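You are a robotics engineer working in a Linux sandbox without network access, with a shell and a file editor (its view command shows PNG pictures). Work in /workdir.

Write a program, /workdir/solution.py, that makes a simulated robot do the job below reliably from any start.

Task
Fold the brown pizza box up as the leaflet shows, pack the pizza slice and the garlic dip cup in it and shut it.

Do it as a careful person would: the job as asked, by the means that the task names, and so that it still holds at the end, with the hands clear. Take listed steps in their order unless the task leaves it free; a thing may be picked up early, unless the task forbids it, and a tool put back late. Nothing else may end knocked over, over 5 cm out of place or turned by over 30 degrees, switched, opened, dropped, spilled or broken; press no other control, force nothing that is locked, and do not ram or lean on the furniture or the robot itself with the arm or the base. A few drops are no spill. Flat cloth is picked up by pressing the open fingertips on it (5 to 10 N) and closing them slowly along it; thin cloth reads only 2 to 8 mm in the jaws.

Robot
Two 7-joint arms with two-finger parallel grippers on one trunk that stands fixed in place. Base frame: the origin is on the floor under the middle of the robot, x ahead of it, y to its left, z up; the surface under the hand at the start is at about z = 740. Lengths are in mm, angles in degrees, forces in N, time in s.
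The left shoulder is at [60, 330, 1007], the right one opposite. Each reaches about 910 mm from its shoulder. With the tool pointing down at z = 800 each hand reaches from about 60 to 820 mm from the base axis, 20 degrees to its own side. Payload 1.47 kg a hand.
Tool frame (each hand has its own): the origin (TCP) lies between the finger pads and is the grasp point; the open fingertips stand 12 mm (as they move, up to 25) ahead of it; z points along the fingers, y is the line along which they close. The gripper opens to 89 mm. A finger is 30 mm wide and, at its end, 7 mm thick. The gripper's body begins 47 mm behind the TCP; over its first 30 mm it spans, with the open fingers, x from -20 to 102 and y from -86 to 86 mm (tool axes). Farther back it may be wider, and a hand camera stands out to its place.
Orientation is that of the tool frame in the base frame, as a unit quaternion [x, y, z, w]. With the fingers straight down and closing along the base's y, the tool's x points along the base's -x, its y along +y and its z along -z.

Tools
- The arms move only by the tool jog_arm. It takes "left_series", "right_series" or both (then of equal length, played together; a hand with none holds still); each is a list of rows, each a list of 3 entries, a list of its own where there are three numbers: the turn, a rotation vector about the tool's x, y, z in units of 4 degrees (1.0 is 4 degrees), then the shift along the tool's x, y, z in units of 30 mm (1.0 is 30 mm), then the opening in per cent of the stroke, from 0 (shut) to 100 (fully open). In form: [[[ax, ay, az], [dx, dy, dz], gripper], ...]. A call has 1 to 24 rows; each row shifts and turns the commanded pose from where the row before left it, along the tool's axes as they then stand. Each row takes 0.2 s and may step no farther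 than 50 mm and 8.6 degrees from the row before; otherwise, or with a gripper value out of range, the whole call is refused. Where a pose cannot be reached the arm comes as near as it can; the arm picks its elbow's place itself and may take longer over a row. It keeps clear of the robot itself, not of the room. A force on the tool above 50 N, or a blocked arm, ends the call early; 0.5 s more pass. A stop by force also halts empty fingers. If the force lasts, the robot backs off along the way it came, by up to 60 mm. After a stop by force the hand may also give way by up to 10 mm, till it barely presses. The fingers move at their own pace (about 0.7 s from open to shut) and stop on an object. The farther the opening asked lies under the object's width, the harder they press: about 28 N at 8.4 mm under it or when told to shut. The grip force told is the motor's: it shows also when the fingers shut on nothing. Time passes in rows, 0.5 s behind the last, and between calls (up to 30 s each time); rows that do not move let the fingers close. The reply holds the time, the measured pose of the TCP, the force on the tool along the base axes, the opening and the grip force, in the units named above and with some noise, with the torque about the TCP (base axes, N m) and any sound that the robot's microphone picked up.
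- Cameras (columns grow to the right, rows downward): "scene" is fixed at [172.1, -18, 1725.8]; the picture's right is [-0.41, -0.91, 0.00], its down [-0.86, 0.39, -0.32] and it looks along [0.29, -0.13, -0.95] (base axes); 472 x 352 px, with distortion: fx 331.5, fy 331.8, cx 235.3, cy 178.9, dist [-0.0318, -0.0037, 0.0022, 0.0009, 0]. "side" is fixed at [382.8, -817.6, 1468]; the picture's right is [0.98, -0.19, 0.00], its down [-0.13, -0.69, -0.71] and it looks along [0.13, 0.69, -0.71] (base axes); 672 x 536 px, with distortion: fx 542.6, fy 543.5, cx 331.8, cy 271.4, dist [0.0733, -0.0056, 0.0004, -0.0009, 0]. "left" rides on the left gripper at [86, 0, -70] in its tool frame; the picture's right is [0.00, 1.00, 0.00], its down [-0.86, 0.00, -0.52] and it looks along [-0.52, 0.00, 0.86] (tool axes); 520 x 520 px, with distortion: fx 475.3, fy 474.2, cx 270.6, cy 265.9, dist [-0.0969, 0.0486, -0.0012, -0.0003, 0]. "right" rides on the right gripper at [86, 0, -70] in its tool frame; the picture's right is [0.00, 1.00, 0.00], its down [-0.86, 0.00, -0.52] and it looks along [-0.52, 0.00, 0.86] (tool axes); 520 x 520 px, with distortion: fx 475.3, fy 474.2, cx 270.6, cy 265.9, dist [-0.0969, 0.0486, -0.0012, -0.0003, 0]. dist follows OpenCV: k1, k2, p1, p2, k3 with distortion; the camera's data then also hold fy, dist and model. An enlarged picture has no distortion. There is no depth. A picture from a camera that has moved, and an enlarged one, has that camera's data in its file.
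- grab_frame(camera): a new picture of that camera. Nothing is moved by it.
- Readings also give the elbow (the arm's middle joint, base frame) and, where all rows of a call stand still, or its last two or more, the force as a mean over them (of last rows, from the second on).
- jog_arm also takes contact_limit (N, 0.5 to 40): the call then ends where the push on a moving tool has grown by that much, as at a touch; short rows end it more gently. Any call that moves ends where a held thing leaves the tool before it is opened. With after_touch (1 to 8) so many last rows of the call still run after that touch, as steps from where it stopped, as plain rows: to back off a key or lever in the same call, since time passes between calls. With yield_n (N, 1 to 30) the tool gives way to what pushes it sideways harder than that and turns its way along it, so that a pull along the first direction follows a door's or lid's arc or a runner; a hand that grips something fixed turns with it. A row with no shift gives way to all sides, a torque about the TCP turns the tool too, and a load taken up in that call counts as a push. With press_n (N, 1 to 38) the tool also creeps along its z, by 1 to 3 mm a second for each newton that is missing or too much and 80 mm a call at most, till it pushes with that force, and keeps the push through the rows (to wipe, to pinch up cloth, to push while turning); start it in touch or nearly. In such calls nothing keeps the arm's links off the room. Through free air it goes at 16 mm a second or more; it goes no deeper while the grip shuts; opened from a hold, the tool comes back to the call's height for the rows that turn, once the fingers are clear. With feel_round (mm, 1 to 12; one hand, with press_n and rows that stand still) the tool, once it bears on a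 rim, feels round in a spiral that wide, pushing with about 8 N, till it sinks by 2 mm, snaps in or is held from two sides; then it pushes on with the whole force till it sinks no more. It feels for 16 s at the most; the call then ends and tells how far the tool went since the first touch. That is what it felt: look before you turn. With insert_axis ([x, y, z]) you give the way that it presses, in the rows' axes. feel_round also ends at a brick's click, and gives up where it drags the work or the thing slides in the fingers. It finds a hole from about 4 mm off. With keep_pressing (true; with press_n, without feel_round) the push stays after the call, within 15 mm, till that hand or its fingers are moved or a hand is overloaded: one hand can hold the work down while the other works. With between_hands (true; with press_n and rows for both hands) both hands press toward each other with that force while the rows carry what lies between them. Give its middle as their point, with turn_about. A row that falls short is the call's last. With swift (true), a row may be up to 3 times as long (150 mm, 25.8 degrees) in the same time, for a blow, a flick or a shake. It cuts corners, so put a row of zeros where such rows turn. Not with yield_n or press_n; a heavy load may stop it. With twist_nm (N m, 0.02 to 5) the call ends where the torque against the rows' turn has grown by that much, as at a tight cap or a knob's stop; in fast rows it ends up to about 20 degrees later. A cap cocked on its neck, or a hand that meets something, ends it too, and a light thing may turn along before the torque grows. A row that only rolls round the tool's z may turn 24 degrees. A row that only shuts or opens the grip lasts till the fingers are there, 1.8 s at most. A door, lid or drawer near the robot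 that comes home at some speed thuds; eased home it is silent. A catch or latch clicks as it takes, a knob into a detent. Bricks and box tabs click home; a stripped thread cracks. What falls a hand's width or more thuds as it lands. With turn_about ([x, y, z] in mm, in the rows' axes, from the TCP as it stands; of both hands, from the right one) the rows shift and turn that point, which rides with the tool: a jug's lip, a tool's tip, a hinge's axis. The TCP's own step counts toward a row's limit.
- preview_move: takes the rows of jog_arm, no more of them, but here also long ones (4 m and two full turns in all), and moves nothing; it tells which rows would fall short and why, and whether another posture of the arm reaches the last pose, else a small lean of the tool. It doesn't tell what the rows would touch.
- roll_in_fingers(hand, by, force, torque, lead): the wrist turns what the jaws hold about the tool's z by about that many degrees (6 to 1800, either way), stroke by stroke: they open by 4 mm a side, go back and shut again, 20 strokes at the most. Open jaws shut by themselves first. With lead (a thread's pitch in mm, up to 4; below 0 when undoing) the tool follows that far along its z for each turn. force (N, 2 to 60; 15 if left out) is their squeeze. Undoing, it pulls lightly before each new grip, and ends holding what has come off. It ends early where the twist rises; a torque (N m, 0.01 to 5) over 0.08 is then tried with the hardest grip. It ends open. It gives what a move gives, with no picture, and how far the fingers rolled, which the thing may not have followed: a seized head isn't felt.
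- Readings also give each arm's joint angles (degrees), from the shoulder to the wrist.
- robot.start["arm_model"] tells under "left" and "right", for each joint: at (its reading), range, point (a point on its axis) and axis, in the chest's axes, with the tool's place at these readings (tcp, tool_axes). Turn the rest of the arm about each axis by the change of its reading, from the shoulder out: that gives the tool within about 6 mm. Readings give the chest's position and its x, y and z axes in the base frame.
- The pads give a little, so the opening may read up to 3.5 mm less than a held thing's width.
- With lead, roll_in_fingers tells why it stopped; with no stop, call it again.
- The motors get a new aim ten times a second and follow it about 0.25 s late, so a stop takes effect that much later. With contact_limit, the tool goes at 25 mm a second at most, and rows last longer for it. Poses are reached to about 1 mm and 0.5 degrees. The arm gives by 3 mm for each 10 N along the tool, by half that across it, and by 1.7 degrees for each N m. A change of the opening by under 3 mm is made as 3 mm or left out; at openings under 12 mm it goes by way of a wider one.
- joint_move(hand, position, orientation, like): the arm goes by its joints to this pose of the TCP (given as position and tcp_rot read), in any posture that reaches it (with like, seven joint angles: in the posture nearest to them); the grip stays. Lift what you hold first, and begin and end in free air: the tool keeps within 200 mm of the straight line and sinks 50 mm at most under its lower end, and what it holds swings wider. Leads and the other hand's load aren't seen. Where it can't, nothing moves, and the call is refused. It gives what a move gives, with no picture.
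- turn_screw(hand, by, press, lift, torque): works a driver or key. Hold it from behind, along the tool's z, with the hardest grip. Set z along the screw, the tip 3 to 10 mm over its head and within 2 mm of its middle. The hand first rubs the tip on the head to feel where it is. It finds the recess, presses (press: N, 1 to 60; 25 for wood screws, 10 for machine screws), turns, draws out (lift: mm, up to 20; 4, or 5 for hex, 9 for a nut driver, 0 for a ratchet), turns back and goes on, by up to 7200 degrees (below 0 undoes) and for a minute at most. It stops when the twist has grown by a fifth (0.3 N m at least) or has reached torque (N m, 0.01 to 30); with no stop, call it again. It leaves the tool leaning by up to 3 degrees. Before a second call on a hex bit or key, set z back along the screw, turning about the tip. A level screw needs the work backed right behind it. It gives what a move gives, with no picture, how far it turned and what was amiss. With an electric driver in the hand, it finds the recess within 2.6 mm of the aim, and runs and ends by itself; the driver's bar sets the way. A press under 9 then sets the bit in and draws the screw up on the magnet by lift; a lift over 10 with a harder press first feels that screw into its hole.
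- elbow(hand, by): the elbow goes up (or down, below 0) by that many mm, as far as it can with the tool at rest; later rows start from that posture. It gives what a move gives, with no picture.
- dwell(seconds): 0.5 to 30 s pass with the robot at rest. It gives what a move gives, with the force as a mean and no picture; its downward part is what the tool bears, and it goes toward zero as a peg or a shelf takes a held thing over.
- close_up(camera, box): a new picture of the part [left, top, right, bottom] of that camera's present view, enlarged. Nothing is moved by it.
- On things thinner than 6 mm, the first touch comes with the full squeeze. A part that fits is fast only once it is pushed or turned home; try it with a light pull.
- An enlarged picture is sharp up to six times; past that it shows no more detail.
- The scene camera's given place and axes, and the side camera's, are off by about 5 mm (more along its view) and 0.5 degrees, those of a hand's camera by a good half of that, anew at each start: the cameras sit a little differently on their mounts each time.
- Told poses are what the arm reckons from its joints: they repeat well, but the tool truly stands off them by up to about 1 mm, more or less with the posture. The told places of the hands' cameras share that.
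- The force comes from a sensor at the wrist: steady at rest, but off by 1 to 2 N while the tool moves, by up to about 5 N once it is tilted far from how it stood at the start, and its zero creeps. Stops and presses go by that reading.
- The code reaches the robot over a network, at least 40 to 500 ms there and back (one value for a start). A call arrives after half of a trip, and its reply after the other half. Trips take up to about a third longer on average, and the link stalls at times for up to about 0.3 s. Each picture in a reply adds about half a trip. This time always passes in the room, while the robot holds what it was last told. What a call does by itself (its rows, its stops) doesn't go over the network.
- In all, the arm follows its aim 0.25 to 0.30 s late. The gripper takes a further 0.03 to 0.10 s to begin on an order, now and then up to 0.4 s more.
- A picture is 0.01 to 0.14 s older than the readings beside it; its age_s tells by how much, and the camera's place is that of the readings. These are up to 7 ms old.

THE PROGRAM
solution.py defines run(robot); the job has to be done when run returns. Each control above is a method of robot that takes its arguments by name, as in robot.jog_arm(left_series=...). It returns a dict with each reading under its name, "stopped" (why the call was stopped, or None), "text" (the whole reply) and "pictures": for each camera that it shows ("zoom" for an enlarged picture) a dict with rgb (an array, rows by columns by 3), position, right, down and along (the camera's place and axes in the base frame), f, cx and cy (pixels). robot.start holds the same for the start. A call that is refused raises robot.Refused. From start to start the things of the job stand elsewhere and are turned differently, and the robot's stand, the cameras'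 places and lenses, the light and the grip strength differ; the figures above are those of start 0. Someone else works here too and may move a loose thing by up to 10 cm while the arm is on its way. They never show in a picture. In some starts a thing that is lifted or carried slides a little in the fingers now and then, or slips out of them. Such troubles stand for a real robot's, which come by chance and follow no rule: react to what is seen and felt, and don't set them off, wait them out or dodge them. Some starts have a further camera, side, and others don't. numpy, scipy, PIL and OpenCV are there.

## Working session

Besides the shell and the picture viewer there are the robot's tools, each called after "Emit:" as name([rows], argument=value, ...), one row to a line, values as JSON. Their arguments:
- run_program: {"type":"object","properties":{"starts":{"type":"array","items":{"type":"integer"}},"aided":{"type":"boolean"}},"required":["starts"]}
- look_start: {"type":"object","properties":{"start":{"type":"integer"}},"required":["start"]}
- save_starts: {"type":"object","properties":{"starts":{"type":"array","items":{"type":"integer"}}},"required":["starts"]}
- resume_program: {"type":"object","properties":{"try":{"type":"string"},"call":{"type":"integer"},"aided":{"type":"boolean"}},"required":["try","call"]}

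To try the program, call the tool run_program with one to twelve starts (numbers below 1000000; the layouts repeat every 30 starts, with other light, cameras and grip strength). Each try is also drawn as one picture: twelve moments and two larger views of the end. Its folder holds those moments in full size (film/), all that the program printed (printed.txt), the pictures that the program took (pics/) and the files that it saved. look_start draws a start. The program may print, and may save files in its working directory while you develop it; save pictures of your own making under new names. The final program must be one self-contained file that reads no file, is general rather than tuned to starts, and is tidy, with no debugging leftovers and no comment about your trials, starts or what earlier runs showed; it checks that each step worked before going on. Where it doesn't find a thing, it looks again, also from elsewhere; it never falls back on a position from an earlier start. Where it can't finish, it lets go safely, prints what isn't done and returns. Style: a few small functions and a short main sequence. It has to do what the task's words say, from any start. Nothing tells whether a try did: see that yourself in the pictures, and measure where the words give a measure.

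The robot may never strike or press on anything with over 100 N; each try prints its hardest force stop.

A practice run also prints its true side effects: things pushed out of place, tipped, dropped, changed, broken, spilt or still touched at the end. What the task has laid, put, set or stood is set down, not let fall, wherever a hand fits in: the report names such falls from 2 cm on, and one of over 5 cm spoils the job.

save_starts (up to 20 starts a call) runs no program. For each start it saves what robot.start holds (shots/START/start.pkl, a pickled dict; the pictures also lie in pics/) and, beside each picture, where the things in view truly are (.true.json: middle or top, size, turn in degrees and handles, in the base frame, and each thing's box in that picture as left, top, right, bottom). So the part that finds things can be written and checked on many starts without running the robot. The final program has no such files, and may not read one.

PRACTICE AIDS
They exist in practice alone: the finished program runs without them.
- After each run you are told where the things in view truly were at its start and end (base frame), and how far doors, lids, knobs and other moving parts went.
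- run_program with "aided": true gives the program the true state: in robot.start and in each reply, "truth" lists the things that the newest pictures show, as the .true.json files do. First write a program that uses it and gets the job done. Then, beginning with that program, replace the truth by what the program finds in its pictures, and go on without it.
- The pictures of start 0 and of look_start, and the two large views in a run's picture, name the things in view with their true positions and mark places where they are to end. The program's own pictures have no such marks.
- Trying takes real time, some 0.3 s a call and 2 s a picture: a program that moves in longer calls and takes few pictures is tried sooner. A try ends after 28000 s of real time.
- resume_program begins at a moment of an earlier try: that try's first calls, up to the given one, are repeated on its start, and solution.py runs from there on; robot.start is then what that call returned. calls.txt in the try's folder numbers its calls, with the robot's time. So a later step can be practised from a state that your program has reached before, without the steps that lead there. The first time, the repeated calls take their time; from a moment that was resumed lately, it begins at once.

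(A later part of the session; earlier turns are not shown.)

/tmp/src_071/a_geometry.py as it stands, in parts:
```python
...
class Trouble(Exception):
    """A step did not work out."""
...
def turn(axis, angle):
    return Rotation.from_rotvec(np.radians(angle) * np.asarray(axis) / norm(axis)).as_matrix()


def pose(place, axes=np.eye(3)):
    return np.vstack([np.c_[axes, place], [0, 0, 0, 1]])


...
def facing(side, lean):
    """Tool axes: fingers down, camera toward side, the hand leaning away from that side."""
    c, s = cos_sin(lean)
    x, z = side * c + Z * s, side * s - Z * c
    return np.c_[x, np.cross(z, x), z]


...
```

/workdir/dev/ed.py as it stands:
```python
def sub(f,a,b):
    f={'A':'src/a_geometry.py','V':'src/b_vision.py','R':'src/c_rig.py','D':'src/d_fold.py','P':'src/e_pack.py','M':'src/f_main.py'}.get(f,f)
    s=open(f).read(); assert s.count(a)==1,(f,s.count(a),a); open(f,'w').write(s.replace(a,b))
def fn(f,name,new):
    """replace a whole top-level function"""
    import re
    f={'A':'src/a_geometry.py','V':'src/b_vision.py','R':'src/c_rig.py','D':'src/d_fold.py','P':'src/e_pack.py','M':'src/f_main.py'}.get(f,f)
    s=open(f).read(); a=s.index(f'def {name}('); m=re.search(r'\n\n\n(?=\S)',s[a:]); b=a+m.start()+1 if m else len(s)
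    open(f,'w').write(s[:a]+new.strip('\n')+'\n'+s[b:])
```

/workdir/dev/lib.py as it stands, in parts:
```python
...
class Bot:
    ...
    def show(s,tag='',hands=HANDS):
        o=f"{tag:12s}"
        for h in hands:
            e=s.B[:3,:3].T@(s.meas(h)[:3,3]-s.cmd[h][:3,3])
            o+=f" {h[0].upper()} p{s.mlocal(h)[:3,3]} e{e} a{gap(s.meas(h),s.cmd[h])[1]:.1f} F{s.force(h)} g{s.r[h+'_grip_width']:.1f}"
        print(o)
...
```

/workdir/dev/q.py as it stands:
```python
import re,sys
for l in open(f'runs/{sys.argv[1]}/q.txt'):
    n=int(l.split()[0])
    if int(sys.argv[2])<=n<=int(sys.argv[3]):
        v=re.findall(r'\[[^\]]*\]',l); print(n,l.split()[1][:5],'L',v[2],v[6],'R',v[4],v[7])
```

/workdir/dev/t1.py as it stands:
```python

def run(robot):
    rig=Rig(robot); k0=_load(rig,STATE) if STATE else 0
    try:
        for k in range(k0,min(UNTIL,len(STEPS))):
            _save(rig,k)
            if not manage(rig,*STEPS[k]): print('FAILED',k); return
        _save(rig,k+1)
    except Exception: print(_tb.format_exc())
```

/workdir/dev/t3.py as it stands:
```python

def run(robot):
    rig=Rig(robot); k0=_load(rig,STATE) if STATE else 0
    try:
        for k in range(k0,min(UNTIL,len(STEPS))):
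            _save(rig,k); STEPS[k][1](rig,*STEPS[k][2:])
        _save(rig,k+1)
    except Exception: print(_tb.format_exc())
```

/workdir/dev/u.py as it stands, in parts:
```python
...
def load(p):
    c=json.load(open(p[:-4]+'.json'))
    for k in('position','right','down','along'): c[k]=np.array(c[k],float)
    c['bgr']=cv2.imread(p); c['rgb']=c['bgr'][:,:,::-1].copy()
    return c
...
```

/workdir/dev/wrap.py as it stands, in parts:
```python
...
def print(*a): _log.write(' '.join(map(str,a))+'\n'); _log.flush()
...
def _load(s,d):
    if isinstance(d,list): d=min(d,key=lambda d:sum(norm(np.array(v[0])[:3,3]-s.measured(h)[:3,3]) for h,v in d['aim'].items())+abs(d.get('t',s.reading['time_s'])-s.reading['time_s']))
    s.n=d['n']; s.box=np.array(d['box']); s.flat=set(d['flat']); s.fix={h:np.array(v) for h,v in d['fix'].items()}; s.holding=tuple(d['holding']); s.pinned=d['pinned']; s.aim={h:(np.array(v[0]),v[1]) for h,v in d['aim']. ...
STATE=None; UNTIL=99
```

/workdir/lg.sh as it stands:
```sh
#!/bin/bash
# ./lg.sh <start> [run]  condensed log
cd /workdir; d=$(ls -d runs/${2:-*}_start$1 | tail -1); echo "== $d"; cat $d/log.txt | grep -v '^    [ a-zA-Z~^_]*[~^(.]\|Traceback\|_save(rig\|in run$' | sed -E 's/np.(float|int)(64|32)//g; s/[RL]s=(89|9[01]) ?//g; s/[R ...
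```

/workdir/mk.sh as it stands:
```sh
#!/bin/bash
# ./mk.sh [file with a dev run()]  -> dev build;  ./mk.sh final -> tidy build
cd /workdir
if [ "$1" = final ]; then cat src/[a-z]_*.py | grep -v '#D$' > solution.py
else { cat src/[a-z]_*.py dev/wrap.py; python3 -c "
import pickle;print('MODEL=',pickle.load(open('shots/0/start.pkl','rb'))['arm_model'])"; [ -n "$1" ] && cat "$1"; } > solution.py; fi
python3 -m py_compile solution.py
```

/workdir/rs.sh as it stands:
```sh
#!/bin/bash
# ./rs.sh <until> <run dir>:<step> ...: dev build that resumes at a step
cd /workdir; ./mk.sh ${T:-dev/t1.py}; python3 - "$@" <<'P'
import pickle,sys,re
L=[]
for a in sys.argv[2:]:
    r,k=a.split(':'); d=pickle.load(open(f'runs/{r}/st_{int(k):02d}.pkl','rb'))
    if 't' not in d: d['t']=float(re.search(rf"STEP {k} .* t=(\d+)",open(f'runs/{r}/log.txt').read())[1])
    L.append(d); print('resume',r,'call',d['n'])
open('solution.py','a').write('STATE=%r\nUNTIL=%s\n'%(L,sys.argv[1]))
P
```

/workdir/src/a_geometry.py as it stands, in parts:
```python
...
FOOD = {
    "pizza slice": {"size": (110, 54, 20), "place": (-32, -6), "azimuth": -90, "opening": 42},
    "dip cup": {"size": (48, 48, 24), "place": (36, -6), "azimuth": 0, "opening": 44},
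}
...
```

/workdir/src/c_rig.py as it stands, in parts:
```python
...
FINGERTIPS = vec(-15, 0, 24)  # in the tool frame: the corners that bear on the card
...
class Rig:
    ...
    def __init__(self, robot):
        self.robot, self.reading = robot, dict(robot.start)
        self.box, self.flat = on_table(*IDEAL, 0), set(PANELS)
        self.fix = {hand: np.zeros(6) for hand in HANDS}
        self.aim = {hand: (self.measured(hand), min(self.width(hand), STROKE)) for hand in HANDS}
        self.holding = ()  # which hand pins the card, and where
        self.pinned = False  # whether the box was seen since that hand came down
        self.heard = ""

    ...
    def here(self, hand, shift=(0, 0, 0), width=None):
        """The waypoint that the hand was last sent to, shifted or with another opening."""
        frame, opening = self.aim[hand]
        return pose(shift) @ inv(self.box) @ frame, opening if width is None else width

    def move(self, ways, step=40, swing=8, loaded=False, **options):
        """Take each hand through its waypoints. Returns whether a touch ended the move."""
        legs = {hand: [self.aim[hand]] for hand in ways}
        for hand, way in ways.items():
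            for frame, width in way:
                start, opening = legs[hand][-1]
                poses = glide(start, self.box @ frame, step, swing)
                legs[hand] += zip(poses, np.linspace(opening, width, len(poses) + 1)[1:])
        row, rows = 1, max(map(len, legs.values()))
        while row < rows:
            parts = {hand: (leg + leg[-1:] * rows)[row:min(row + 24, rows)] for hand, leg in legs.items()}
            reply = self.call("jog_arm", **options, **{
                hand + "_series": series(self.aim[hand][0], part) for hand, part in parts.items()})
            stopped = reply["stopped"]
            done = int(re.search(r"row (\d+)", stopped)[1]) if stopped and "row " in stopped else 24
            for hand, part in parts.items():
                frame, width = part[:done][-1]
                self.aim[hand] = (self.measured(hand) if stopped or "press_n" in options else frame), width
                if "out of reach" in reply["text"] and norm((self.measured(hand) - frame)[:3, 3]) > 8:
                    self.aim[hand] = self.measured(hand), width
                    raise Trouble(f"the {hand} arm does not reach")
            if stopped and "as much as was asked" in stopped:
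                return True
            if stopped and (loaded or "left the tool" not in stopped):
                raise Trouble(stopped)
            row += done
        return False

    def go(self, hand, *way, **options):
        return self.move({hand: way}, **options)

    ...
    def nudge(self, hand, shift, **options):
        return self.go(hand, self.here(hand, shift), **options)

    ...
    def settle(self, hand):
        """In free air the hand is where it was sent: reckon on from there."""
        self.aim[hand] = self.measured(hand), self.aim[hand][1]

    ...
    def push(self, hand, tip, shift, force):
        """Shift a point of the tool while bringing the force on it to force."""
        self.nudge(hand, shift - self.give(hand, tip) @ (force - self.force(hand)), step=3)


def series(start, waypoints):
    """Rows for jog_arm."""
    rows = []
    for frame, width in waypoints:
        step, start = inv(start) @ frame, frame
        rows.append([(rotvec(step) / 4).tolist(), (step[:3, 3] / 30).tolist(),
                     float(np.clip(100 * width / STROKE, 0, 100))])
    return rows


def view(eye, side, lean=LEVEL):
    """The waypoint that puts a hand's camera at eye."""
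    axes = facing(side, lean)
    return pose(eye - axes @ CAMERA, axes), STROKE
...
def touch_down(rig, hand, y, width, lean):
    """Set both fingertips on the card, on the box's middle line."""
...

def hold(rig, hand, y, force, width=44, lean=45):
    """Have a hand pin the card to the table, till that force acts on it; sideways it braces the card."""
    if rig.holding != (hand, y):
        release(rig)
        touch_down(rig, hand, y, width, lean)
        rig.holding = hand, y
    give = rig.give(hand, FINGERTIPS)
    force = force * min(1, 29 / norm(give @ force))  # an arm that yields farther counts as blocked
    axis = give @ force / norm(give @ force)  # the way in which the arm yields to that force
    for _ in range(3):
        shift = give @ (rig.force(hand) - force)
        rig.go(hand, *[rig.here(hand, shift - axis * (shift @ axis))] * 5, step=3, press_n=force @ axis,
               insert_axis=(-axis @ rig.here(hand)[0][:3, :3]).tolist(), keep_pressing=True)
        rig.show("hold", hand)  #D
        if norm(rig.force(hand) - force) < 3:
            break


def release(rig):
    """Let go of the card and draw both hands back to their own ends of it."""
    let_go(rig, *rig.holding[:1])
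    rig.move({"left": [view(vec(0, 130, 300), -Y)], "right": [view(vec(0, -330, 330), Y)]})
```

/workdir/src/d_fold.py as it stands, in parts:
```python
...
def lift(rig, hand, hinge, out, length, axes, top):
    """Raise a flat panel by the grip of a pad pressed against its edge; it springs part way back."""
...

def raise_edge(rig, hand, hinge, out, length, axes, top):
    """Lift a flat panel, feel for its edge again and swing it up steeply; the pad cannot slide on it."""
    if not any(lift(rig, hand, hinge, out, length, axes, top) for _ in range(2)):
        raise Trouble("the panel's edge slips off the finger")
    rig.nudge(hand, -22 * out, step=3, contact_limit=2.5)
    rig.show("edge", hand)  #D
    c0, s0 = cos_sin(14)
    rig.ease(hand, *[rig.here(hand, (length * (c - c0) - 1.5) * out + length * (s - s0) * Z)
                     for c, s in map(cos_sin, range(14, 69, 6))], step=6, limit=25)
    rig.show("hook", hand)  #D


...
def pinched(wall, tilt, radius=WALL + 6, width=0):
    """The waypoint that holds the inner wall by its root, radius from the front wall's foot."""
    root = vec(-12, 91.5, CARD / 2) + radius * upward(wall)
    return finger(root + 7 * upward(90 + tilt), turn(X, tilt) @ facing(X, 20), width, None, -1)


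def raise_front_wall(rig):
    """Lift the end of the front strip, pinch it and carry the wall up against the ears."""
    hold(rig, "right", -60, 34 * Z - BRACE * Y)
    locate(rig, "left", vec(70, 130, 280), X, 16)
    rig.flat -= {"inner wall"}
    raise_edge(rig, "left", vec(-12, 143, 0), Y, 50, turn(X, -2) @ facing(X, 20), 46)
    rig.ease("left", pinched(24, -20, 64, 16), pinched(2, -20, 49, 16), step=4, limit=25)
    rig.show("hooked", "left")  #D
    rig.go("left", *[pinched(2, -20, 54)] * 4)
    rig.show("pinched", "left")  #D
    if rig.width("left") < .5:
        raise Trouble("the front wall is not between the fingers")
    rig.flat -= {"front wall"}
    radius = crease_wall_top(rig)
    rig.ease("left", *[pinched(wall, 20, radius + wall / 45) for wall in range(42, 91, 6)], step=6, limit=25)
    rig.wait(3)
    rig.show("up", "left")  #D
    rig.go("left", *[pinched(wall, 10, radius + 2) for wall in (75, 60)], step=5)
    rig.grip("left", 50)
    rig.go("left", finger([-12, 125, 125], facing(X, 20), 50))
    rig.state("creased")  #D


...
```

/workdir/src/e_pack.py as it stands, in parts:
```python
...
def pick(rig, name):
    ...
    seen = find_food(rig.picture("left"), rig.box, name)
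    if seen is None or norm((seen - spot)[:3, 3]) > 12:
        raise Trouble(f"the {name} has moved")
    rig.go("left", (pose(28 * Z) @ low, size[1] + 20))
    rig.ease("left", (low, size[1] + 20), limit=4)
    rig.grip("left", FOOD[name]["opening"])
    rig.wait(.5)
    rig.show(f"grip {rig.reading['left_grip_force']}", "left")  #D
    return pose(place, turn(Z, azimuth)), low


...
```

Emit:
resume_program(try="074_start14", call=153, aided=true)

```text
start 14: the program ran to its end; ended at 372 s after 33 calls; force stops 0; side effects: lunch box is still touched; picture: runs/075_start14/film.png
truly, at the start (base frame, mm): brown pizza box middle [474.0, -7.0, 741.0], turned -165.0 degrees; pizza slice middle [651.0, 331.0, 750.0], turned -4.0 degrees; brown pizza box inside top [475.0, -9.0, 743.0], turned -165.0 degrees; garlic dip cup middle [382.0, 245.0, 752.0], turned -46.0 degrees; brown pizza box right side middle [367.0, -36.0, 741.0], turned to 0.0 degrees (shut 90.0, open 0.0); brown pizza box right back ear middle [398.0, -147.0, 741.0], turned to 0.0 degrees (shut 90.0, open 0.0); brown pizza box back wall middle [505.0, -119.0, 741.0], turned to -0.0 degrees (shut 90.0, open 0.0); brown pizza box right front ear middle [337.0, 77.0, 741.0], turned to -0.0 degrees (shut 90.0, open 0.0); brown pizza box front wall middle [444.0, 104.0, 741.0], turned to -0.0 degrees (shut 90.0, open 0.0); brown pizza box right lid wing middle [437.0, -255.0, 741.0], turned to 0.0 degrees (shut 90.0, open 0.0); brown pizza box wall top middle [437.0, 131.0, 741.0], turned to -0.0 degrees (shut 90.0, open 0.0); brown pizza box lid middle [534.0, -226.0, 741.0], turned to 0.0 degrees (shut 90.0, open 0.0); brown pizza box left side middle [581.0,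 22.0, 741.0], turned to 0.0 degrees (shut 90.0, open 0.0); brown pizza box left back ear middle [611.0, -89.0, 741.0], turned to 0.0 degrees (shut 90.0, open 0.0); brown pizza box inner wall middle [430.0, 157.0, 741.0], turned to 0.0 degrees (shut 90.0, open 0.0); brown pizza box left front ear middle [550.0, 135.0, 741.0], turned to -0.0 degrees (shut 90.0, open 0.0)
truly, at the end (base frame, mm): brown pizza box middle [472.0, -124.0, 741.0], turned -179.0 degrees; pizza slice middle [651.0, 331.0, 750.0], turned -4.0 degrees; brown pizza box inside top [472.0, -126.0, 743.0], turned -179.0 degrees; garlic dip cup middle [382.0, 245.0, 752.0], turned -46.0 degrees; brown pizza box back wall middle [474.0, -240.0, 742.0], turned to 0.6 degrees (shut 90.0, open 0.0); brown pizza box inner wall middle [470.0, -1.0, 807.0], turned to 14.4 degrees (shut 90.0, open 0.0); brown pizza box wall top middle [470.0, 1.0, 780.0], turned to 32.6 degrees (shut 90.0, open 0.0); brown pizza box right side middle [384.0, -126.0, 766.0], turned to 86.3 degrees (shut 90.0, open 0.0); brown pizza box left back ear middle [571.0, -236.0, 765.0], turned to -18.6 degrees (shut 90.0, open 0.0); brown pizza box right back ear middle [371.0, -237.0, 764.0], turned to -33.3 degrees (shut 90.0, open 0.0); brown pizza box left side middle [561.0, -123.0, 766.0], turned to 85.9 degrees (shut 90.0, open 0.0); brown pizza box right front ear middle [412.0, -34.0, 767.0], turned to 83.6 degrees (shut 90.0, open 0.0); brown pizza box front wall middle [471.0, -16.0, 759.0], turned to 47.2 degrees (shut 90.0, open 0.0); brown pizza box left front ear middle [530.0, -32.0, 768.0], turned to 84.7 degrees (shut 90.0, open 0.0); brown pizza box lid middle [476.0, -350.0, 742.0], turned to -0.7 degrees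 (shut 90.0, open 0.0); brown pizza box right lid wing middle [376.0, -355.0, 742.0], turned to 0.3 degrees (shut 90.0, open 0.0)
truly, parts that move: brown pizza box right side turns from 90 (shut) to 0 (open) degrees: 0 at the start, 0 to 156.4 on the way, 86.3 at the end; brown pizza box right back ear turns from 90 (shut) to 0 (open) degrees: 0 at the start, -64.2 to 0 on the way, -33.3 at the end; brown pizza box back wall turns from 90 (shut) to 0 (open) degrees: -0 at the start, -0.1 to 1.5 on the way, 0.6 at the end; brown pizza box right front ear turns from 90 (shut) to 0 (open) degrees: -0 at the start, -64.3 to 146.1 on the way, 83.6 at the end; brown pizza box front wall turns from 90 (shut) to 0 (open) degrees: -0 at the start, -0.1 to 86.9 on the way, 47.2 at the end; brown pizza box right lid wing turns from 90 (shut) to 0 (open) degrees: 0 at the start, 0 to 0.4 on the way, 0.3 at the end; brown pizza box wall top turns from 90 (shut) to 0 (open) degrees: -0 at the start, -0.2 to 86.4 on the way, 32.6 at the end; brown pizza box lid turns from 90 (shut) to 0 (open) degrees: 0 at the start, -0.7 to 0.1 on the way, -0.7 at the end
```

```bash
cd /workdir; python3 dev/q.py 075_start14 153 190; for d in runs/074_start*; do grep -h "^up  .* L p" $d/log.txt | cut -c1-150; done
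```

```text
154 jog_a L [468.0, 32.0, 935.6] [0.3, -0.8, 0.4] R [471.5, -189.9, 768.8] [-0.2, -5.8, 35.4]
155 jog_a L [476.8, 5.7, 928.7] [0.0, 0.0, 0.4] R [471.4, -189.7, 768.7] [-0.5, -5.5, 35.6]
156 grab_ L [476.8, 5.7, 928.7] [0.0, 0.0, 0.4] R [471.4, -189.7, 768.7] [-0.5, -5.5, 35.6]
157 jog_a L [465.8, 31.5, 793.7] [0.0, -0.3, 0.6] R [471.4, -189.6, 768.7] [-0.2, -5.5, 35.1]
158 jog_a L [466.0, 30.8, 764.7] [-0.1, -0.3, 0.8] R [471.4, -189.6, 768.7] [-0.6, -5.4, 35.5]
159 jog_a L [465.6, 30.6, 758.6] [0.2, -0.4, 0.4] R [471.4, -189.5, 768.7] [-0.5, -5.1, 35.4]
160 jog_a L [466.3, 25.4, 758.5] [0.3, 2.4, 2.8] R [471.4, -189.5, 768.7] [-0.5, -5.1, 35.1]
161 jog_a L [466.6, 24.6, 758.0] [-2.8, 17.7, 6.4] R [471.4, -189.5, 768.7] [-0.6, -5.5, 35.0]
162 jog_a L [466.6, 23.7, 765.7] [0.5, 14.7, 1.8] R [471.4, -189.7, 768.7] [-0.5, -5.8, 35.2]
163 jog_a L [466.7, 21.1, 774.3] [-1.4, 16.1, 3.6] R [471.4, -189.7, 768.7] [-0.5, -5.9, 34.9]
164 jog_a L [466.8, 17.9, 781.3] [-1.5, 15.9, 5.4] R [471.4, -189.8, 768.7] [-0.1, -5.9, 34.9]
165 jog_a L [466.6, 13.5, 787.4] [-0.9, 14.5, 7.1] R [471.4, -189.8, 768.7] [-0.3, -6.1, 34.9]
166 jog_a L [466.6, 6.1, 794.8] [-0.5, 11.8, 9.9] R [471.5, -190.0, 768.7] [1.7, -4.7, 32.3]
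167 jog_a L [467.3, 31.2, 760.6] [-0.4, -0.2, 0.4] R [471.5, -190.0, 768.8] [1.5, -4.3, 32.6]
168 jog_a L [467.2, 23.3, 760.2] [0.6, 1.3, 0.1] R [471.5, -189.9, 768.8] [1.2, -4.6, 33.0]
169 jog_a L [468.3, -6.4, 795.3] [-0.1, 3.9, 2.1] R [471.5, -189.9, 768.8] [1.7, -4.4, 32.4]
170 jog_a L [462.0, 28.8, 776.9] [0.0, 1.8, 0.6] R [471.4, -189.8, 768.8] [1.0, -4.4, 32.8]
171 jog_a L [461.9, 29.3, 777.1] [0.2, -3.7, 1.0] R [471.4, -189.7, 768.8] [1.3, -4.2, 32.8]
172 jog_a L [461.7, 28.7, 783.0] [1.3, 1.7, -0.2] R [471.4, -189.6, 768.8] [1.3, -3.8, 32.8]
173 jog_a L [461.7, 25.0, 786.9] [-0.7, 15.1, 5.6] R [471.4, -189.7, 768.8] [1.4, -4.4, 32.6]
174 jog_a L [461.9, 18.2, 791.2] [-1.5, 19.6, 9.0] R [471.3, -190.0, 768.8] [1.2, -4.9, 32.2]
175 jog_a L [462.4, 11.5, 792.7] [-1.9, 22.5, 10.8] R [471.2, -190.5, 768.6] [1.3, -5.6, 32.2]
176 jog_a L [462.4, 4.0, 793.7] [-1.9, 22.2, 11.0] R [471.2, -191.0, 768.6] [1.0, -6.5, 32.6]
177 jog_a L [462.7, -3.0, 791.9] [-1.4, 23.6, 11.1] R [471.0, -191.5, 768.9] [0.1, -7.7, 32.9]
178 jog_a L [462.6, -7.1, 791.2] [0.0, 23.8, 11.4] R [471.0, -191.8, 768.9] [0.2, -8.4, 32.9]
179 jog_a L [462.4, -8.2, 791.7] [-1.0, 24.8, 11.4] R [471.2, -191.9, 768.8] [0.1, -8.5, 32.6]
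180 jog_a L [462.4, -10.9, 795.1] [-0.6, 23.3, 12.7] R [471.2, -192.1, 768.7] [0.1, -9.2, 32.7]
181 jog_a L [462.4, -8.2, 800.3] [-0.5, 3.3, -0.4] R [471.2, -192.2, 768.7] [-0.2, -8.8, 33.3]
182 jog_a L [463.7, -42.4, 824.0] [-1.0, 4.0, -5.3] R [471.4, -191.6, 769.3] [-0.3, -7.7, 34.5]
183 dwell L [463.7, -42.7, 824.3] [-1.1, 3.4, -5.3] R [471.5, -191.4, 769.3] [-0.3, -7.3, 34.2]
184 jog_a L [462.9, -14.4, 819.9] [-0.4, -2.4, -5.9] R [471.5, -190.7, 769.2] [0.1, -6.6, 34.2]
185 jog_a L [462.9, -13.8, 819.9] [0.0, 0.0, 0.3] R [471.3, -190.4, 768.7] [0.2, -6.5, 32.9]
186 jog_a L [449.1, 0.6, 886.9] [-0.2, -0.2, 0.6] R [471.3, -190.3, 768.7] [0.2, -6.4, 33.0]
up         L p[-6.9 81.  86.4] e[-0.7  1.5  0.3] F[ 0.8  3.  -6.3] g2.8 | Rs=86 Ls=84 Rfe=89 Lfe=89 fw=86 wt=18 iw=4 Rbe=-33 Lbe=-17 bw=2
up         L p[-5.9 80.7 83.5] e[ 0.4  1.1 -1.1] F[ 0.1  2.7 -6.4] g2.9 | Rs=87 Ls=84 Rfe=89 Lfe=89 fw=86 wt=18 iw=5 Rbe=-35 Lbe=-15 bw=1
up         L p[-5.3 80.6 85.1] e[ 0.9  1.1 -1.2] F[-1.1  3.7 -5.6] g3.2 | Rs=86 Ls=86 Rfe=89 Lfe=89 fw=88 wt=17 iw=4 Rbe=-33 Lbe=-19 bw=1
up         L p[-6.1 81.1 85.8] e[ 0.1  1.6 -0.2] F[ 0.4  2.7 -4.9] g3.2 | Rs=87 Ls=84 Rfe=89 Lfe=89 fw=87 wt=17 iw=5 Rbe=-32 Lbe=-17 bw=2
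up         L p[-5.9 80.1 84.2] e[ 0.3  0.6 -1.3] F[ 0.   3.7 -5.2] g3.1 | Rs=86 Ls=85 Rfe=89 Lfe=89 fw=87 wt=20 iw=3 Rbe=-32 Lbe=-16 bw=1 lid=-1
up         L p[-5.7 81.3 83.3] e[ 0.5  1.7 -0.5] F[ 1.9  2.4 -5.6] g3.2 | Rs=86 Ls=84 Rfe=89 Lfe=89 fw=84 wt=18 iw=8 Rbe=-28 Lbe=-15 bw=1 lid=-1
```

```bash
cd /workdir; for f in $(grep -l "passed its limit" runs/0[5-7]*/log.txt); do echo "== $f"; grep -B3 -m1 "passed its limit" $f | sed -E 's/\|.*//; s/  +/ /g' | cut -c1-130; done | tail -60
```

```text
== runs/063_start16/log.txt
 lift z0=-0.0 at=-0.6 F0=[ 0.7 -0.3 0.6] F=[-12. -0.8 3.4]
 z=6.8 F=[-8.7 0. -2.1] Rs=8
 z=12.5 F=[-10. 0.3 -2.5] Rs=15
 stopped: stopped in row 3 (left hand): the force on the tool passed its limit at 50 N (the readings are from after the 
== runs/068_start0/log.txt
w13 L p[-6.3 78.3 40.4] e[ 0. -2.7 -0.5] F[ 3. -5. -0.2] g32.5 
w9 L p[-6.1 78.6 40.1] e[ 0.2 -2.6 -0.9] F[ 2.7 -4.7 -0.2] g32.5 
open L p[-6.9 77.9 39.9] e[-0.7 -3.3 -1.1] F[-0.8 -2.3 -0.2] g40.4 
 stopped: stopped in row 2 (right hand): the force on the tool passed its limit at 54 N (the readings are from after the
== runs/068_start16/log.txt
 standing 48
 lift z0=0.2 at=-1.4 F0=[ 0.4 -0. 0. ] F=[-15.8 -0.4 4.6]
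 z=7.2 F=[-13.2 -0.9 -0.6] Rs=9
 stopped: stopped in row 3 (left hand): the force on the tool passed its limit at 50 N (the readings are from after the 
== runs/068_start21/log.txt
w13 L p[-6.2 74.9 45.7] e[ 0.1 -0.1 6. ] F[-2.1 2.4 10.2] g44.9 
w9 L p[-6.2 74.9 45.7] e[ 0.1 -0.1 6. ] F[-2.2 2.1 10.2] g44.9 
open L p[-6.2 75.4 45.7] e[0. 0.4 6. ] F[ 0.3 -0. -0.5] g44.9 
 stopped: stopped in row 2 (right hand): the force on the tool passed its limit at 51 N (the readings are from after the
== runs/071_start21/log.txt
out L p[ -0.9 65.2 125.5] e[-0.9 1.1 0.6] F[-1.9 -1.7 0.9] g50.2 R p[ 0.1 -59.6 86.4] e[ 0.1 -0.3 2.7] F[-0.2 -0.5 5.3] g50.2 
down83 L p[ -0.3 64.3 111.8] e[-0.3 -3.5 14.1] F[-6.5 -1. 26.8] g52.8 R p[ 1. -61.1 85.5] e[ 1. -3. 4.3] F[-1.4 -5.2 8.4] g50.5 
down87 L p[ 0.1 63.8 110.6] e[ 0.1 -5.1 24. ] F[-9.9 3.2 46.8] g56.1 R p[ 1.1 -60.6 85.3] e[ 1.1 -3.7 6.7] F[-2.3 -6.4 13.1] g51.2
 stopped: stopped in row 3 (left hand): the force on the tool passed its limit at 54 N (the readings are from after the 
== runs/074_start14/log.txt
32 48.2 L p[ -6.2 115. 53.5] e[ 6.3 16.6 0.3] F[ 0.8 21.7 9.4] g3.2 
36 50.1 L p[ -6.3 118.6 58.8] e[-0.1 2.9 -2.5] F[-1.7 3.7 -0.8] g3.2 
up L p[-5.3 80.6 85.1] e[ 0.9 1.1 -1.2] F[-1.1 3.7 -5.6] g3.2 
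 stopped: stopped in row 1 (right hand): the force on the tool passed its limit at 50 N (the readings are from after the
```

```bash
cd /workdir; for d in runs/07[14]_start*; do echo -n "$d: "; grep -h "^grip\|^over\|^down [0-9]" $d/log.txt | awk '{printf "%s %s ", $1,$2; for(i=1;i<=NF;i++) if($i ~ /^g[0-9]/) printf "%s; ", $i}'; grep -h -A1 "^over" $d/log.txt | grep -o "tilt[0-9]*" | tr '\n' ' '; echo; done; python3 - <<'E'
import json,glob
t=json.load(open(glob.glob('shots/0/**/*scene*.true.json',recursive=True)[0])); t=t['things'] if isinstance(t,dict) else t
for x in t:
    if 'box' not in x['name'] or 'leaflet' in x['name']: print(x)
E
```

```text
runs/071_start0: 
runs/071_start10: 
runs/071_start16: grip 6.1 g44.5; over 6.4 g44.5; down 5.8 g44.5; grip 18.9 g47.5; over 18.6 g47.5; down 18.7 g47.5; tilt1 tilt1 
runs/071_start21: grip 5.8 g44.9; over 5.0 g44.6; down 5.2 g44.6; grip 6.2 g47.5; over 6.1 g47.5; down 6.3 g47.5; tilt0 tilt0 
runs/071_start28: 
runs/071_start7: grip 6.2 g44.4; over 6.6 g44.0; down 6.1 g44.4; grip 17.6 g47.6; over 17.8 g47.6; down 17.7 g47.6; tilt0 tilt1 
runs/074_start0: grip 6.3 g44.4; over 6.0 g44.4; down 6.2 g44.4; grip 17.5 g47.2; over 18.1 g47.2; down 17.6 g47.2; tilt0 tilt0 
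runs/074_start10: grip 7.2 g44.1; over 6.8 g44.1; down 6.7 g44.1; grip 17.8 g47.6; over 17.8 g47.6; down 17.6 g47.6; tilt0 tilt0 
runs/074_start14: 
runs/074_start20: grip 6.8 g43.6; over 6.2 g43.6; down 6.9 g43.6; grip 17.9 g47.2; over 18.1 g47.2; down 18.2 g47.2; tilt0 tilt0 
runs/074_start26: grip 6.9 g43.9; over 5.8 g43.7; down 6.2 g43.7; grip 17.4 g47.5; over 17.9 g47.5; down 17.7 g47.5; tilt0 tilt1 
runs/074_start28: grip 6.6 g45.5; over 6.0 g45.2; down 6.6 g45.2; grip 0.0 g43.5; over 0.0 g43.5; down 0.0 g43.5; grip 17.1 g47.2; over 18.0 g47.2; down 18.1 g47.2; tilt1 tilt0 tilt0 
{'name': 'pizza slice', 'centre': [671.0, 59.0, 750.0], 'size': [54.0, 110.0, 20.0], 'yaw': -93.0, 'tilt': 0, 'foot_top_z': [740.0, 760.0], 'box': [134, 134, 160, 170]}
{'name': 'garlic dip cup', 'centre': [447.0, 171.0, 752.0], 'size': [48.0, 48.0, 24.0], 'yaw': -176.0, 'tilt': 0, 'foot_top_z': [740.0, 764.0], 'box': [127, 220, 144, 237]}
```

```bash
cd /workdir; python3 - <<'E'
import sys; sys.path.insert(0,'dev')
from ed import *
sub('A','"opening": 42}','"opening": 44}')
sub('R','''        self.holding = ()  # which hand pins the card, and where
''','''        self.holding, self.load = (), 0 * Z  # which hand pins the card, and where; the force on it
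''')
sub('R','''    def move(self, ways, step=40, swing=8, loaded=False, **options):
        """Take each hand through its waypoints. Returns whether a touch ended the move."""
''','''    def move(self, ways, step=40, swing=8, loaded=False, jolts=2, **options):
        """Take each hand through its waypoints. Returns whether a touch ended the move."""
''')
sub('R','''            if stopped and (loaded or''','''            if stopped and jolts and any(hand in stopped for hand in set(self.holding[:1]) - set(ways)):
                print("   JOLT")  #D
                self.settle(self.holding[0])  # a jolt of the card has made the pinning hand give way
                self.bear()
                rest = {hand: [(inv(self.box) @ frame, width) for frame, width in leg[row + done - 1:] or leg[-1:]]
                        for hand, leg in legs.items()}
                return self.move(rest, step, swing, loaded, jolts - 1, **options)
            if stopped and (loaded or''')
sub('R','''        self.nudge(hand, shift - self.give(hand, tip) @ (force - self.force(hand)), step=3)
''','''        self.nudge(hand, shift - self.give(hand, tip) @ (force - self.force(hand)), step=3)

    def bear(self):
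        """Bring the force on the pinning hand to its load, and keep it there."""
        hand = self.holding[0]
        give = self.give(hand, FINGERTIPS)
        force = self.load * min(1, 29 / norm(give @ self.load))  # an arm that yields farther counts as blocked
        axis = give @ force / norm(give @ force)  # the way in which the arm yields to that force
        for _ in range(3):
            shift = give @ (self.force(hand) - force)
            self.go(hand, *[self.here(hand, shift - axis * (shift @ axis))] * 5, step=3, press_n=force @ axis,
                    insert_axis=(-axis @ self.here(hand)[0][:3, :3]).tolist(), keep_pressing=True)
            self.show("hold", hand)  #D
            if norm(self.force(hand) - force) < 3:
                break
''')
fn('R','hold','''
def hold(rig, hand, y, force, width=44, lean=45):
    """Have a hand pin the card to the table, till that force acts on it; sideways it braces the card."""
    if rig.holding != (hand, y):
        release(rig)
        touch_down(rig, hand, y, width, lean)
    rig.holding, rig.load = (hand, y), force
    rig.bear()
''')
sub('D','pinched(wall, 20, radius + wall / 45)','pinched(wall, 20, radius)')
sub('D','pinched(wall, 10, radius + 2) for','pinched(wall, 10, radius - 2) for')
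sub('D','''def raise_edge(rig, hand, hinge, out, length, axes, top):
    """Lift a flat panel, feel for its edge again and swing it up steeply; the pad cannot slide on it."""
    if not any(lift(rig, hand, hinge, out, length, axes, top) for _ in range(2)):
        raise''','''def raise_edge(rig, hand, hinge, out, length, axes, top, flat=True):
    """Lift a flat panel, feel for its edge again and swing it up steeply; the pad cannot slide on it."""
    if not any(lift(rig, hand, hinge, out, length, axes, top) for _ in range(1 + flat)) and flat:
        raise''')
sub('D','facing(X, 20), 46)','facing(X, 20), 46, "front wall" in rig.flat)')
sub('P','''    return pose(place, turn(Z, azimuth)), low
''','''    if rig.reading["left_grip_force"] < 1:
        raise Trouble(f"the {name} is not between the fingers")
    return pose(place, turn(Z, azimuth)), low
''')
s=open('rs.sh').read()
s=s.replace("r,k=a.split(':'); d=","r,k,*x=a.split(':'); d=").replace("    L.append(d);","    if x: d.update(n=int(x[0]),holding=(),pinned=False,aim={},flat=sorted(set(d['flat'])-set(x[1:])))\n    L.append(d);")
open('rs.sh','w').write(s)
s=open('dev/wrap.py').read()
s=s.replace("s.aim={h:(np.array(v[0]),v[1]) for h,v in d['aim'].items()};","s.aim.update({h:(np.array(v[0]),v[1]) for h,v in d['aim'].items()});")
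open('dev/wrap.py','w').write(s)
E
T=dev/t3.py ./rs.sh 8 "074_start14:6:198:front wall:inner wall"
```

```text
resume 074_start14 call 198
```

Emit:
resume_program(try="074_start14", call=198, aided=true)

```text
start 14: the program ran to its end; ended at 510 s after 59 calls; force stops 1, the hardest at 50 N; side effects: lunch box is still touched; picture: runs/076_start14/film.png
truly, at the start (base frame, mm): brown pizza box middle [474.0, -7.0, 741.0], turned -165.0 degrees; pizza slice middle [651.0, 331.0, 750.0], turned -4.0 degrees; brown pizza box inside top [475.0, -9.0, 743.0], turned -165.0 degrees; garlic dip cup middle [382.0, 245.0, 752.0], turned -46.0 degrees; brown pizza box right side middle [367.0, -36.0, 741.0], turned to 0.0 degrees (shut 90.0, open 0.0); brown pizza box right back ear middle [398.0, -147.0, 741.0], turned to 0.0 degrees (shut 90.0, open 0.0); brown pizza box back wall middle [505.0, -119.0, 741.0], turned to -0.0 degrees (shut 90.0, open 0.0); brown pizza box right front ear middle [337.0, 77.0, 741.0], turned to -0.0 degrees (shut 90.0, open 0.0); brown pizza box front wall middle [444.0, 104.0, 741.0], turned to -0.0 degrees (shut 90.0, open 0.0); brown pizza box right lid wing middle [437.0, -255.0, 741.0], turned to 0.0 degrees (shut 90.0, open 0.0); brown pizza box wall top middle [437.0, 131.0, 741.0], turned to -0.0 degrees (shut 90.0, open 0.0); brown pizza box lid middle [534.0, -226.0, 741.0], turned to 0.0 degrees (shut 90.0, open 0.0); brown pizza box left side middle [581.0, 22.0, 741.0], turned to 0.0 degrees (shut 90.0, open 0.0); brown pizza box left back ear middle [611.0, -89.0, 741.0], turned to 0.0 degrees (shut 90.0, open 0.0); brown pizza box inner wall middle [430.0, 157.0, 741.0], turned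 to 0.0 degrees (shut 90.0, open 0.0); brown pizza box left front ear middle [550.0, 135.0, 741.0], turned to -0.0 degrees (shut 90.0, open 0.0)
truly, at the end (base frame, mm): brown pizza box middle [474.0, -124.0, 741.0], turned -179.0 degrees; pizza slice middle [651.0, 331.0, 750.0], turned -4.0 degrees; brown pizza box inside top [474.0, -125.0, 743.0], turned -179.0 degrees; garlic dip cup middle [382.0, 245.0, 752.0], turned -46.0 degrees; brown pizza box back wall middle [476.0, -239.0, 742.0], turned to 0.6 degrees (shut 90.0, open 0.0); brown pizza box wall top middle [471.0, -35.0, 790.0], turned to 80.5 degrees (shut 90.0, open 0.0); brown pizza box right side middle [387.0, -126.0, 766.0], turned to 90.0 degrees (shut 90.0, open 0.0); brown pizza box right back ear middle [375.0, -237.0, 765.0], turned to -33.2 degrees (shut 90.0, open 0.0); brown pizza box left back ear middle [571.0, -235.0, 765.0], turned to -18.5 degrees (shut 90.0, open 0.0); brown pizza box left side middle [560.0, -122.0, 766.0], turned to 89.4 degrees (shut 90.0, open 0.0); brown pizza box inner wall middle [472.0, -39.0, 767.0], turned to 98.5 degrees (shut 90.0, open 0.0); brown pizza box front wall middle [471.0, -32.0, 766.0], turned to 89.5 degrees (shut 90.0, open 0.0); brown pizza box right front ear middle [414.0, -37.0, 766.0], turned to 89.6 degrees (shut 90.0, open 0.0); brown pizza box left front ear middle [529.0, -34.0, 766.0], turned to 89.6 degrees (shut 90.0, open 0.0); brown pizza box lid middle [479.0, -350.0, 742.0], turned to -0.7 degrees (shut 90.0, open 0.0); brown pizza box right lid wing middle [378.0, -355.0, 742.0], turned to 0.3 degrees (shut 90.0, open 0.0)
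truly, parts that move: brown pizza box right side turns from 90 (shut) to 0 (open) degrees: 0 at the start, 0 to 90 on the way, 90 at the end; brown pizza box right back ear turns from 90 (shut) to 0 (open) degrees: 0 at the start, -33.4 to 0 on the way, -33.2 at the end; brown pizza box back wall turns from 90 (shut) to 0 (open) degrees: -0 at the start, -0 to 1.4 on the way, 0.6 at the end; brown pizza box right front ear turns from 90 (shut) to 0 (open) degrees: -0 at the start, -0 to 92.7 on the way, 89.6 at the end; brown pizza box front wall turns from 90 (shut) to 0 (open) degrees: -0 at the start, -0.1 to 90.5 on the way, 89.5 at the end; brown pizza box right lid wing turns from 90 (shut) to 0 (open) degrees: 0 at the start, 0 to 0.4 on the way, 0.3 at the end; brown pizza box wall top turns from 90 (shut) to 0 (open) degrees: -0 at the start, -0 to 97 on the way, 80.5 at the end; brown pizza box lid turns from 90 (shut) to 0 (open) degrees: 0 at the start, -0.7 to 0 on the way, -0.7 at the end
```

```bash
cd /workdir; ./lg.sh 14 | sed -E 's/[RL]s=8[0-9] //g; s/[RL]fe=8[0-9] //g' | cut -c1-140
```

```text
== runs/076_start14
STEP 6 front wall #198 t=394 at [471.7 -124.4] 1
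hold R p[-1.7 -66.7 28.8] F[-1.4 -5.1 35.1] g46.4 | fw=47 wt=32 iw=14 
locate 9 #205 t=410 box[-0.3 0.1] yaw-1.0 | fw=47 wt=32 iw=14 
 lift z0=1.2 at=-13.4 F0=[1. 0.5 2.8] F=[1.7 -0.3 -0.2]
released #211 t=422 box[-0.3 1.1] yaw-1.0 | fw=8 wt=69 iw=34 
edge L p[-1.9 132.8 21.3] e[-0.2 0.1 -0.8] F[-2.1 0.4 2.1] g88.7 | fw=19 wt=78 iw=38 
hook L p[-1.8 101.4 55.1] e[-0.1 0.1 -1.3] F[-0.2 -0.1 0.4] g88.7 | fw=31 wt=43 iw=21 
hooked L p[-6.4 153. 35.8] e[0.1 0.3 -0.8] F[0.3 -0.2 1.1] g15.6 | fw=12 wt=32 iw=15 
pinched L p[-6.5 152.2 36.6] e[-0.3 -5.2 0.6] F[0.7 -9.4 0.5] g4.1 | fw=10 wt=45 iw=16 
8 48.6 L p[-6.8 151. 41.9] e[0.5 -1.3 -0.8] F[0.4 -4.2 -0.2] g3.6 | fw=16 wt=44 iw=11 
12 48.5 L p[-6.7 146.9 45.1] e[1.8 8.5 -1.3] F[-0.8 12.5 5.5] g3.6 | fw=18 wt=50 iw=8 
14 48.9 L p[-6.9 140.4 48.9] e[2.5 12.3 -0.4] F[-1.2 17.5 8.3] g3.6 | fw=22 wt=59 iw=7 
16 48.9 L p[-6.9 133.8 50.6] e[3.2 14.3 -0.5] F[-1.7 20.2 11.] g3.6 | fw=25 wt=67 iw=6 
18 48.9 L p[-6.6 127. 51.5] e[4.1 15.6 0.2] F[-3.2 22.5 13.6] g3.6 | fw=27 wt=76 iw=5 
20 48.8 L p[-6.5 119.9 52.3] e[5. 16.3 2.4] F[-3.7 24. 16.5] g3.6 | fw=31 wt=83 iw=5 
22 48.8 L p[-6.3 116.4 52.5] e[5.8 16.7 3.8] F[-3.1 24.7 19.5] g3.6 | fw=33 wt=86 iw=4 
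26 48.6 L p[-6.4 115.7 52.9] e[5.9 16.3 2.6] F[-2.8 23.8 17.6] g3.6 | fw=34 wt=86 iw=4 
32 47.9 L p[-6.1 112. 57.6] e[6.4 13.7 4.6] F[-1.1 20.9 17.9] g3.6 | fw=40 wt=80 iw=3 
36 48.2 L p[-6.6 115.5 59.9] e[-0.4 0. -1.2] F[0.9 1.7 1.6] g3.2 | fw=41 wt=68 iw=7 
up L p[-6.9 81.7 80.] e[-0.7 2.2 -2.4] F[-1.1 3.6 -5.6] g3.2 | fw=89 wt=19 iw=3 bw=1
creased #230 t=464 box[-0.3 0.1] yaw-1.0 | fw=48 wt=34 iw=13 bw=1 lid=-1
STEP 7 inner wall #230 t=464 at [473.3 -124.1] 2
hold R p[-3.9 -67.1 28.8] F[-0.3 0.5 34.9] g46.4 | fw=48 wt=34 iw=13 bw=1 lid=-1
locate 20 #233 t=468 box[-0. 0.5] yaw-0.7 | fw=48 wt=34 iw=13 bw=1 lid=-1
56 70 L p[-5.3 132.8 85.4] e[0.8 -0.4 0.7] F[0.2 -0. 0.7] g41.7 | fw=61 wt=47 iw=19 bw=1 lid=-1
63 94 L p[-5.3 115.2 75.2] e[0.8 0.5 1.1] F[0.3 0.6 1.7] g42.0 | fw=68 wt=62 iw=26 bw=1 lid=-1
75 83 L p[-6. 103.8 79.] e[0.1 0.2 0.7] F[-0.2 0.7 0.6] g38.8 | fw=74 wt=59 iw=25 bw=1 lid=-1
87 72 L p[-5.6 94.2 79.6] e[0.5 0.5 0.6] F[0.9 1.7 1.5] g39.3 | fw=85 wt=51 iw=23 bw=1 lid=-1
87 90 L p[-5.7 87.9 74.2] e[0.4 0.2 0.8] F[1.3 0.9 1.7] g39.3 | fw=86 wt=63 iw=28 bw=1 lid=-1
87 105 L p[-5.9 82.5 69.9] e[0.2 -0.3 2.1] F[-0.5 0. 2.9] g39.3 | fw=88 wt=69 iw=33 bw=1 lid=-1
87 120 L p[-5.4 78.6 61.] e[0.7 0.2 2.] F[-0.8 0. 2.9] g39.3 | fw=88 wt=81 iw=37 bw=1 lid=-1
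88 132 L p[-5.7 76.3 54.7] e[0.4 0.3 2.1] F[-1.1 0.8 3.5] g37.2 | fw=89 wt=89 iw=41 bw=1 lid=-1
88 145 L p[-5.8 76.2 48.7] e[0.4 -0.7 2.3] F[-0. -0.7 3.7] g36.7 | fw=89 wt=96 iw=44 bw=1 lid=-1
89 158 L p[-5.2 78.5 43.6] F[1.2 -1.1 0.5] g34.3 | fw=89 wt=97 iw=57 bw=1 lid=-1
w29 L p[-5.1 78.9 44.4] e[0.1 -0.6 0.6] F[-0.3 -0.5 2.6] g29.9 | fw=90 wt=94 iw=62 bw=1 lid=-1
w25 L p[-5.2 79.5 44.6] e[0. -1.9 0.4] F[0.5 -2.6 1.5] g28.7 | fw=90 wt=93 iw=65 bw=1 lid=-1
w21 L p[-5.2 81. 45.3] e[0.1 -1.7 0.8] F[0.5 -3.4 1.1] g25.2 | fw=90 wt=83 iw=80 bw=1 lid=-1
w17 L p[-5.3 82.9 45.9] e[-0.1 -1.5 1.] F[-0.5 -2.6 3.8] g21.6 | fw=90 wt=74 iw=94 bw=1 lid=-1
w13 L p[-5.2 85.5 46.4] e[0. -0.7 1.2] F[0.2 -1.2 4.3] g16.3 | fw=90 wt=69 iw=108 bw=1 lid=-1
w9 L p[-5.1 86.7 46.5] e[0.1 -2.1 0.7] F[0.9 -3.9 1.5] g14.5 | fw=90 wt=70 iw=110 bw=1 lid=-1
open L p[-5.5 86.9 46.8] e[-0.3 -1.9 1.] F[0.2 -0. 0.1] g34.9 | fw=90 wt=75 iw=104 bw=1 lid=-1
top L p[-3.2 87.9 79.] F[0.3 -0.6 0.5] g0.0 | fw=90 wt=80 iw=99 bw=1 lid=-1
 >> heard: click, click
top L p[-3.1 87.8 78.2] e[0.1 -0.1 1.7] F[0.1 -0.3 3.9] g0.0 | fw=90 wt=80 iw=98 bw=1 lid=-1
STEP 8 make room for the lid #257 t=510 at [473. -124.5] 2
```

```bash
cd /workdir; python3 - <<'E'
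import sys; sys.path.insert(0,'dev')
from ed import *
sub('D','pinched(wall, 20, radius) for','pinched(wall, 20, radius - wall / 30) for')
sub('D','pinched(wall, 10, radius - 2) for','pinched(wall, 10, radius - 3) for')
E
./mk.sh dev/t1.py; sed -i 's/\\|MISS\\|/\\|JOLT\\|MISSED [0-24-9]\\|/; s/\\|>> \.\*reach/\\|>> .*meet/' tr.sh; cat tr.sh
```

```text
#!/bin/bash
# ./tr.sh <run no>: troubles of each start of a run
cd /workdir; for d in runs/$1_start*; do echo "== $d: $(grep -c . $d/log.txt) lines; $(grep STEP $d/log.txt | tail -1)"; grep -n "^[a-z][a-z ]*: \|JOLT\|MISSED [0-24-9]\|FAILED\|RESIST\|flipped\|Error\|>> .*meet\|thud\|stopped\|^end" $d/log.txt | cut -c1-${W:-170} | head -${N:-14}; done
```

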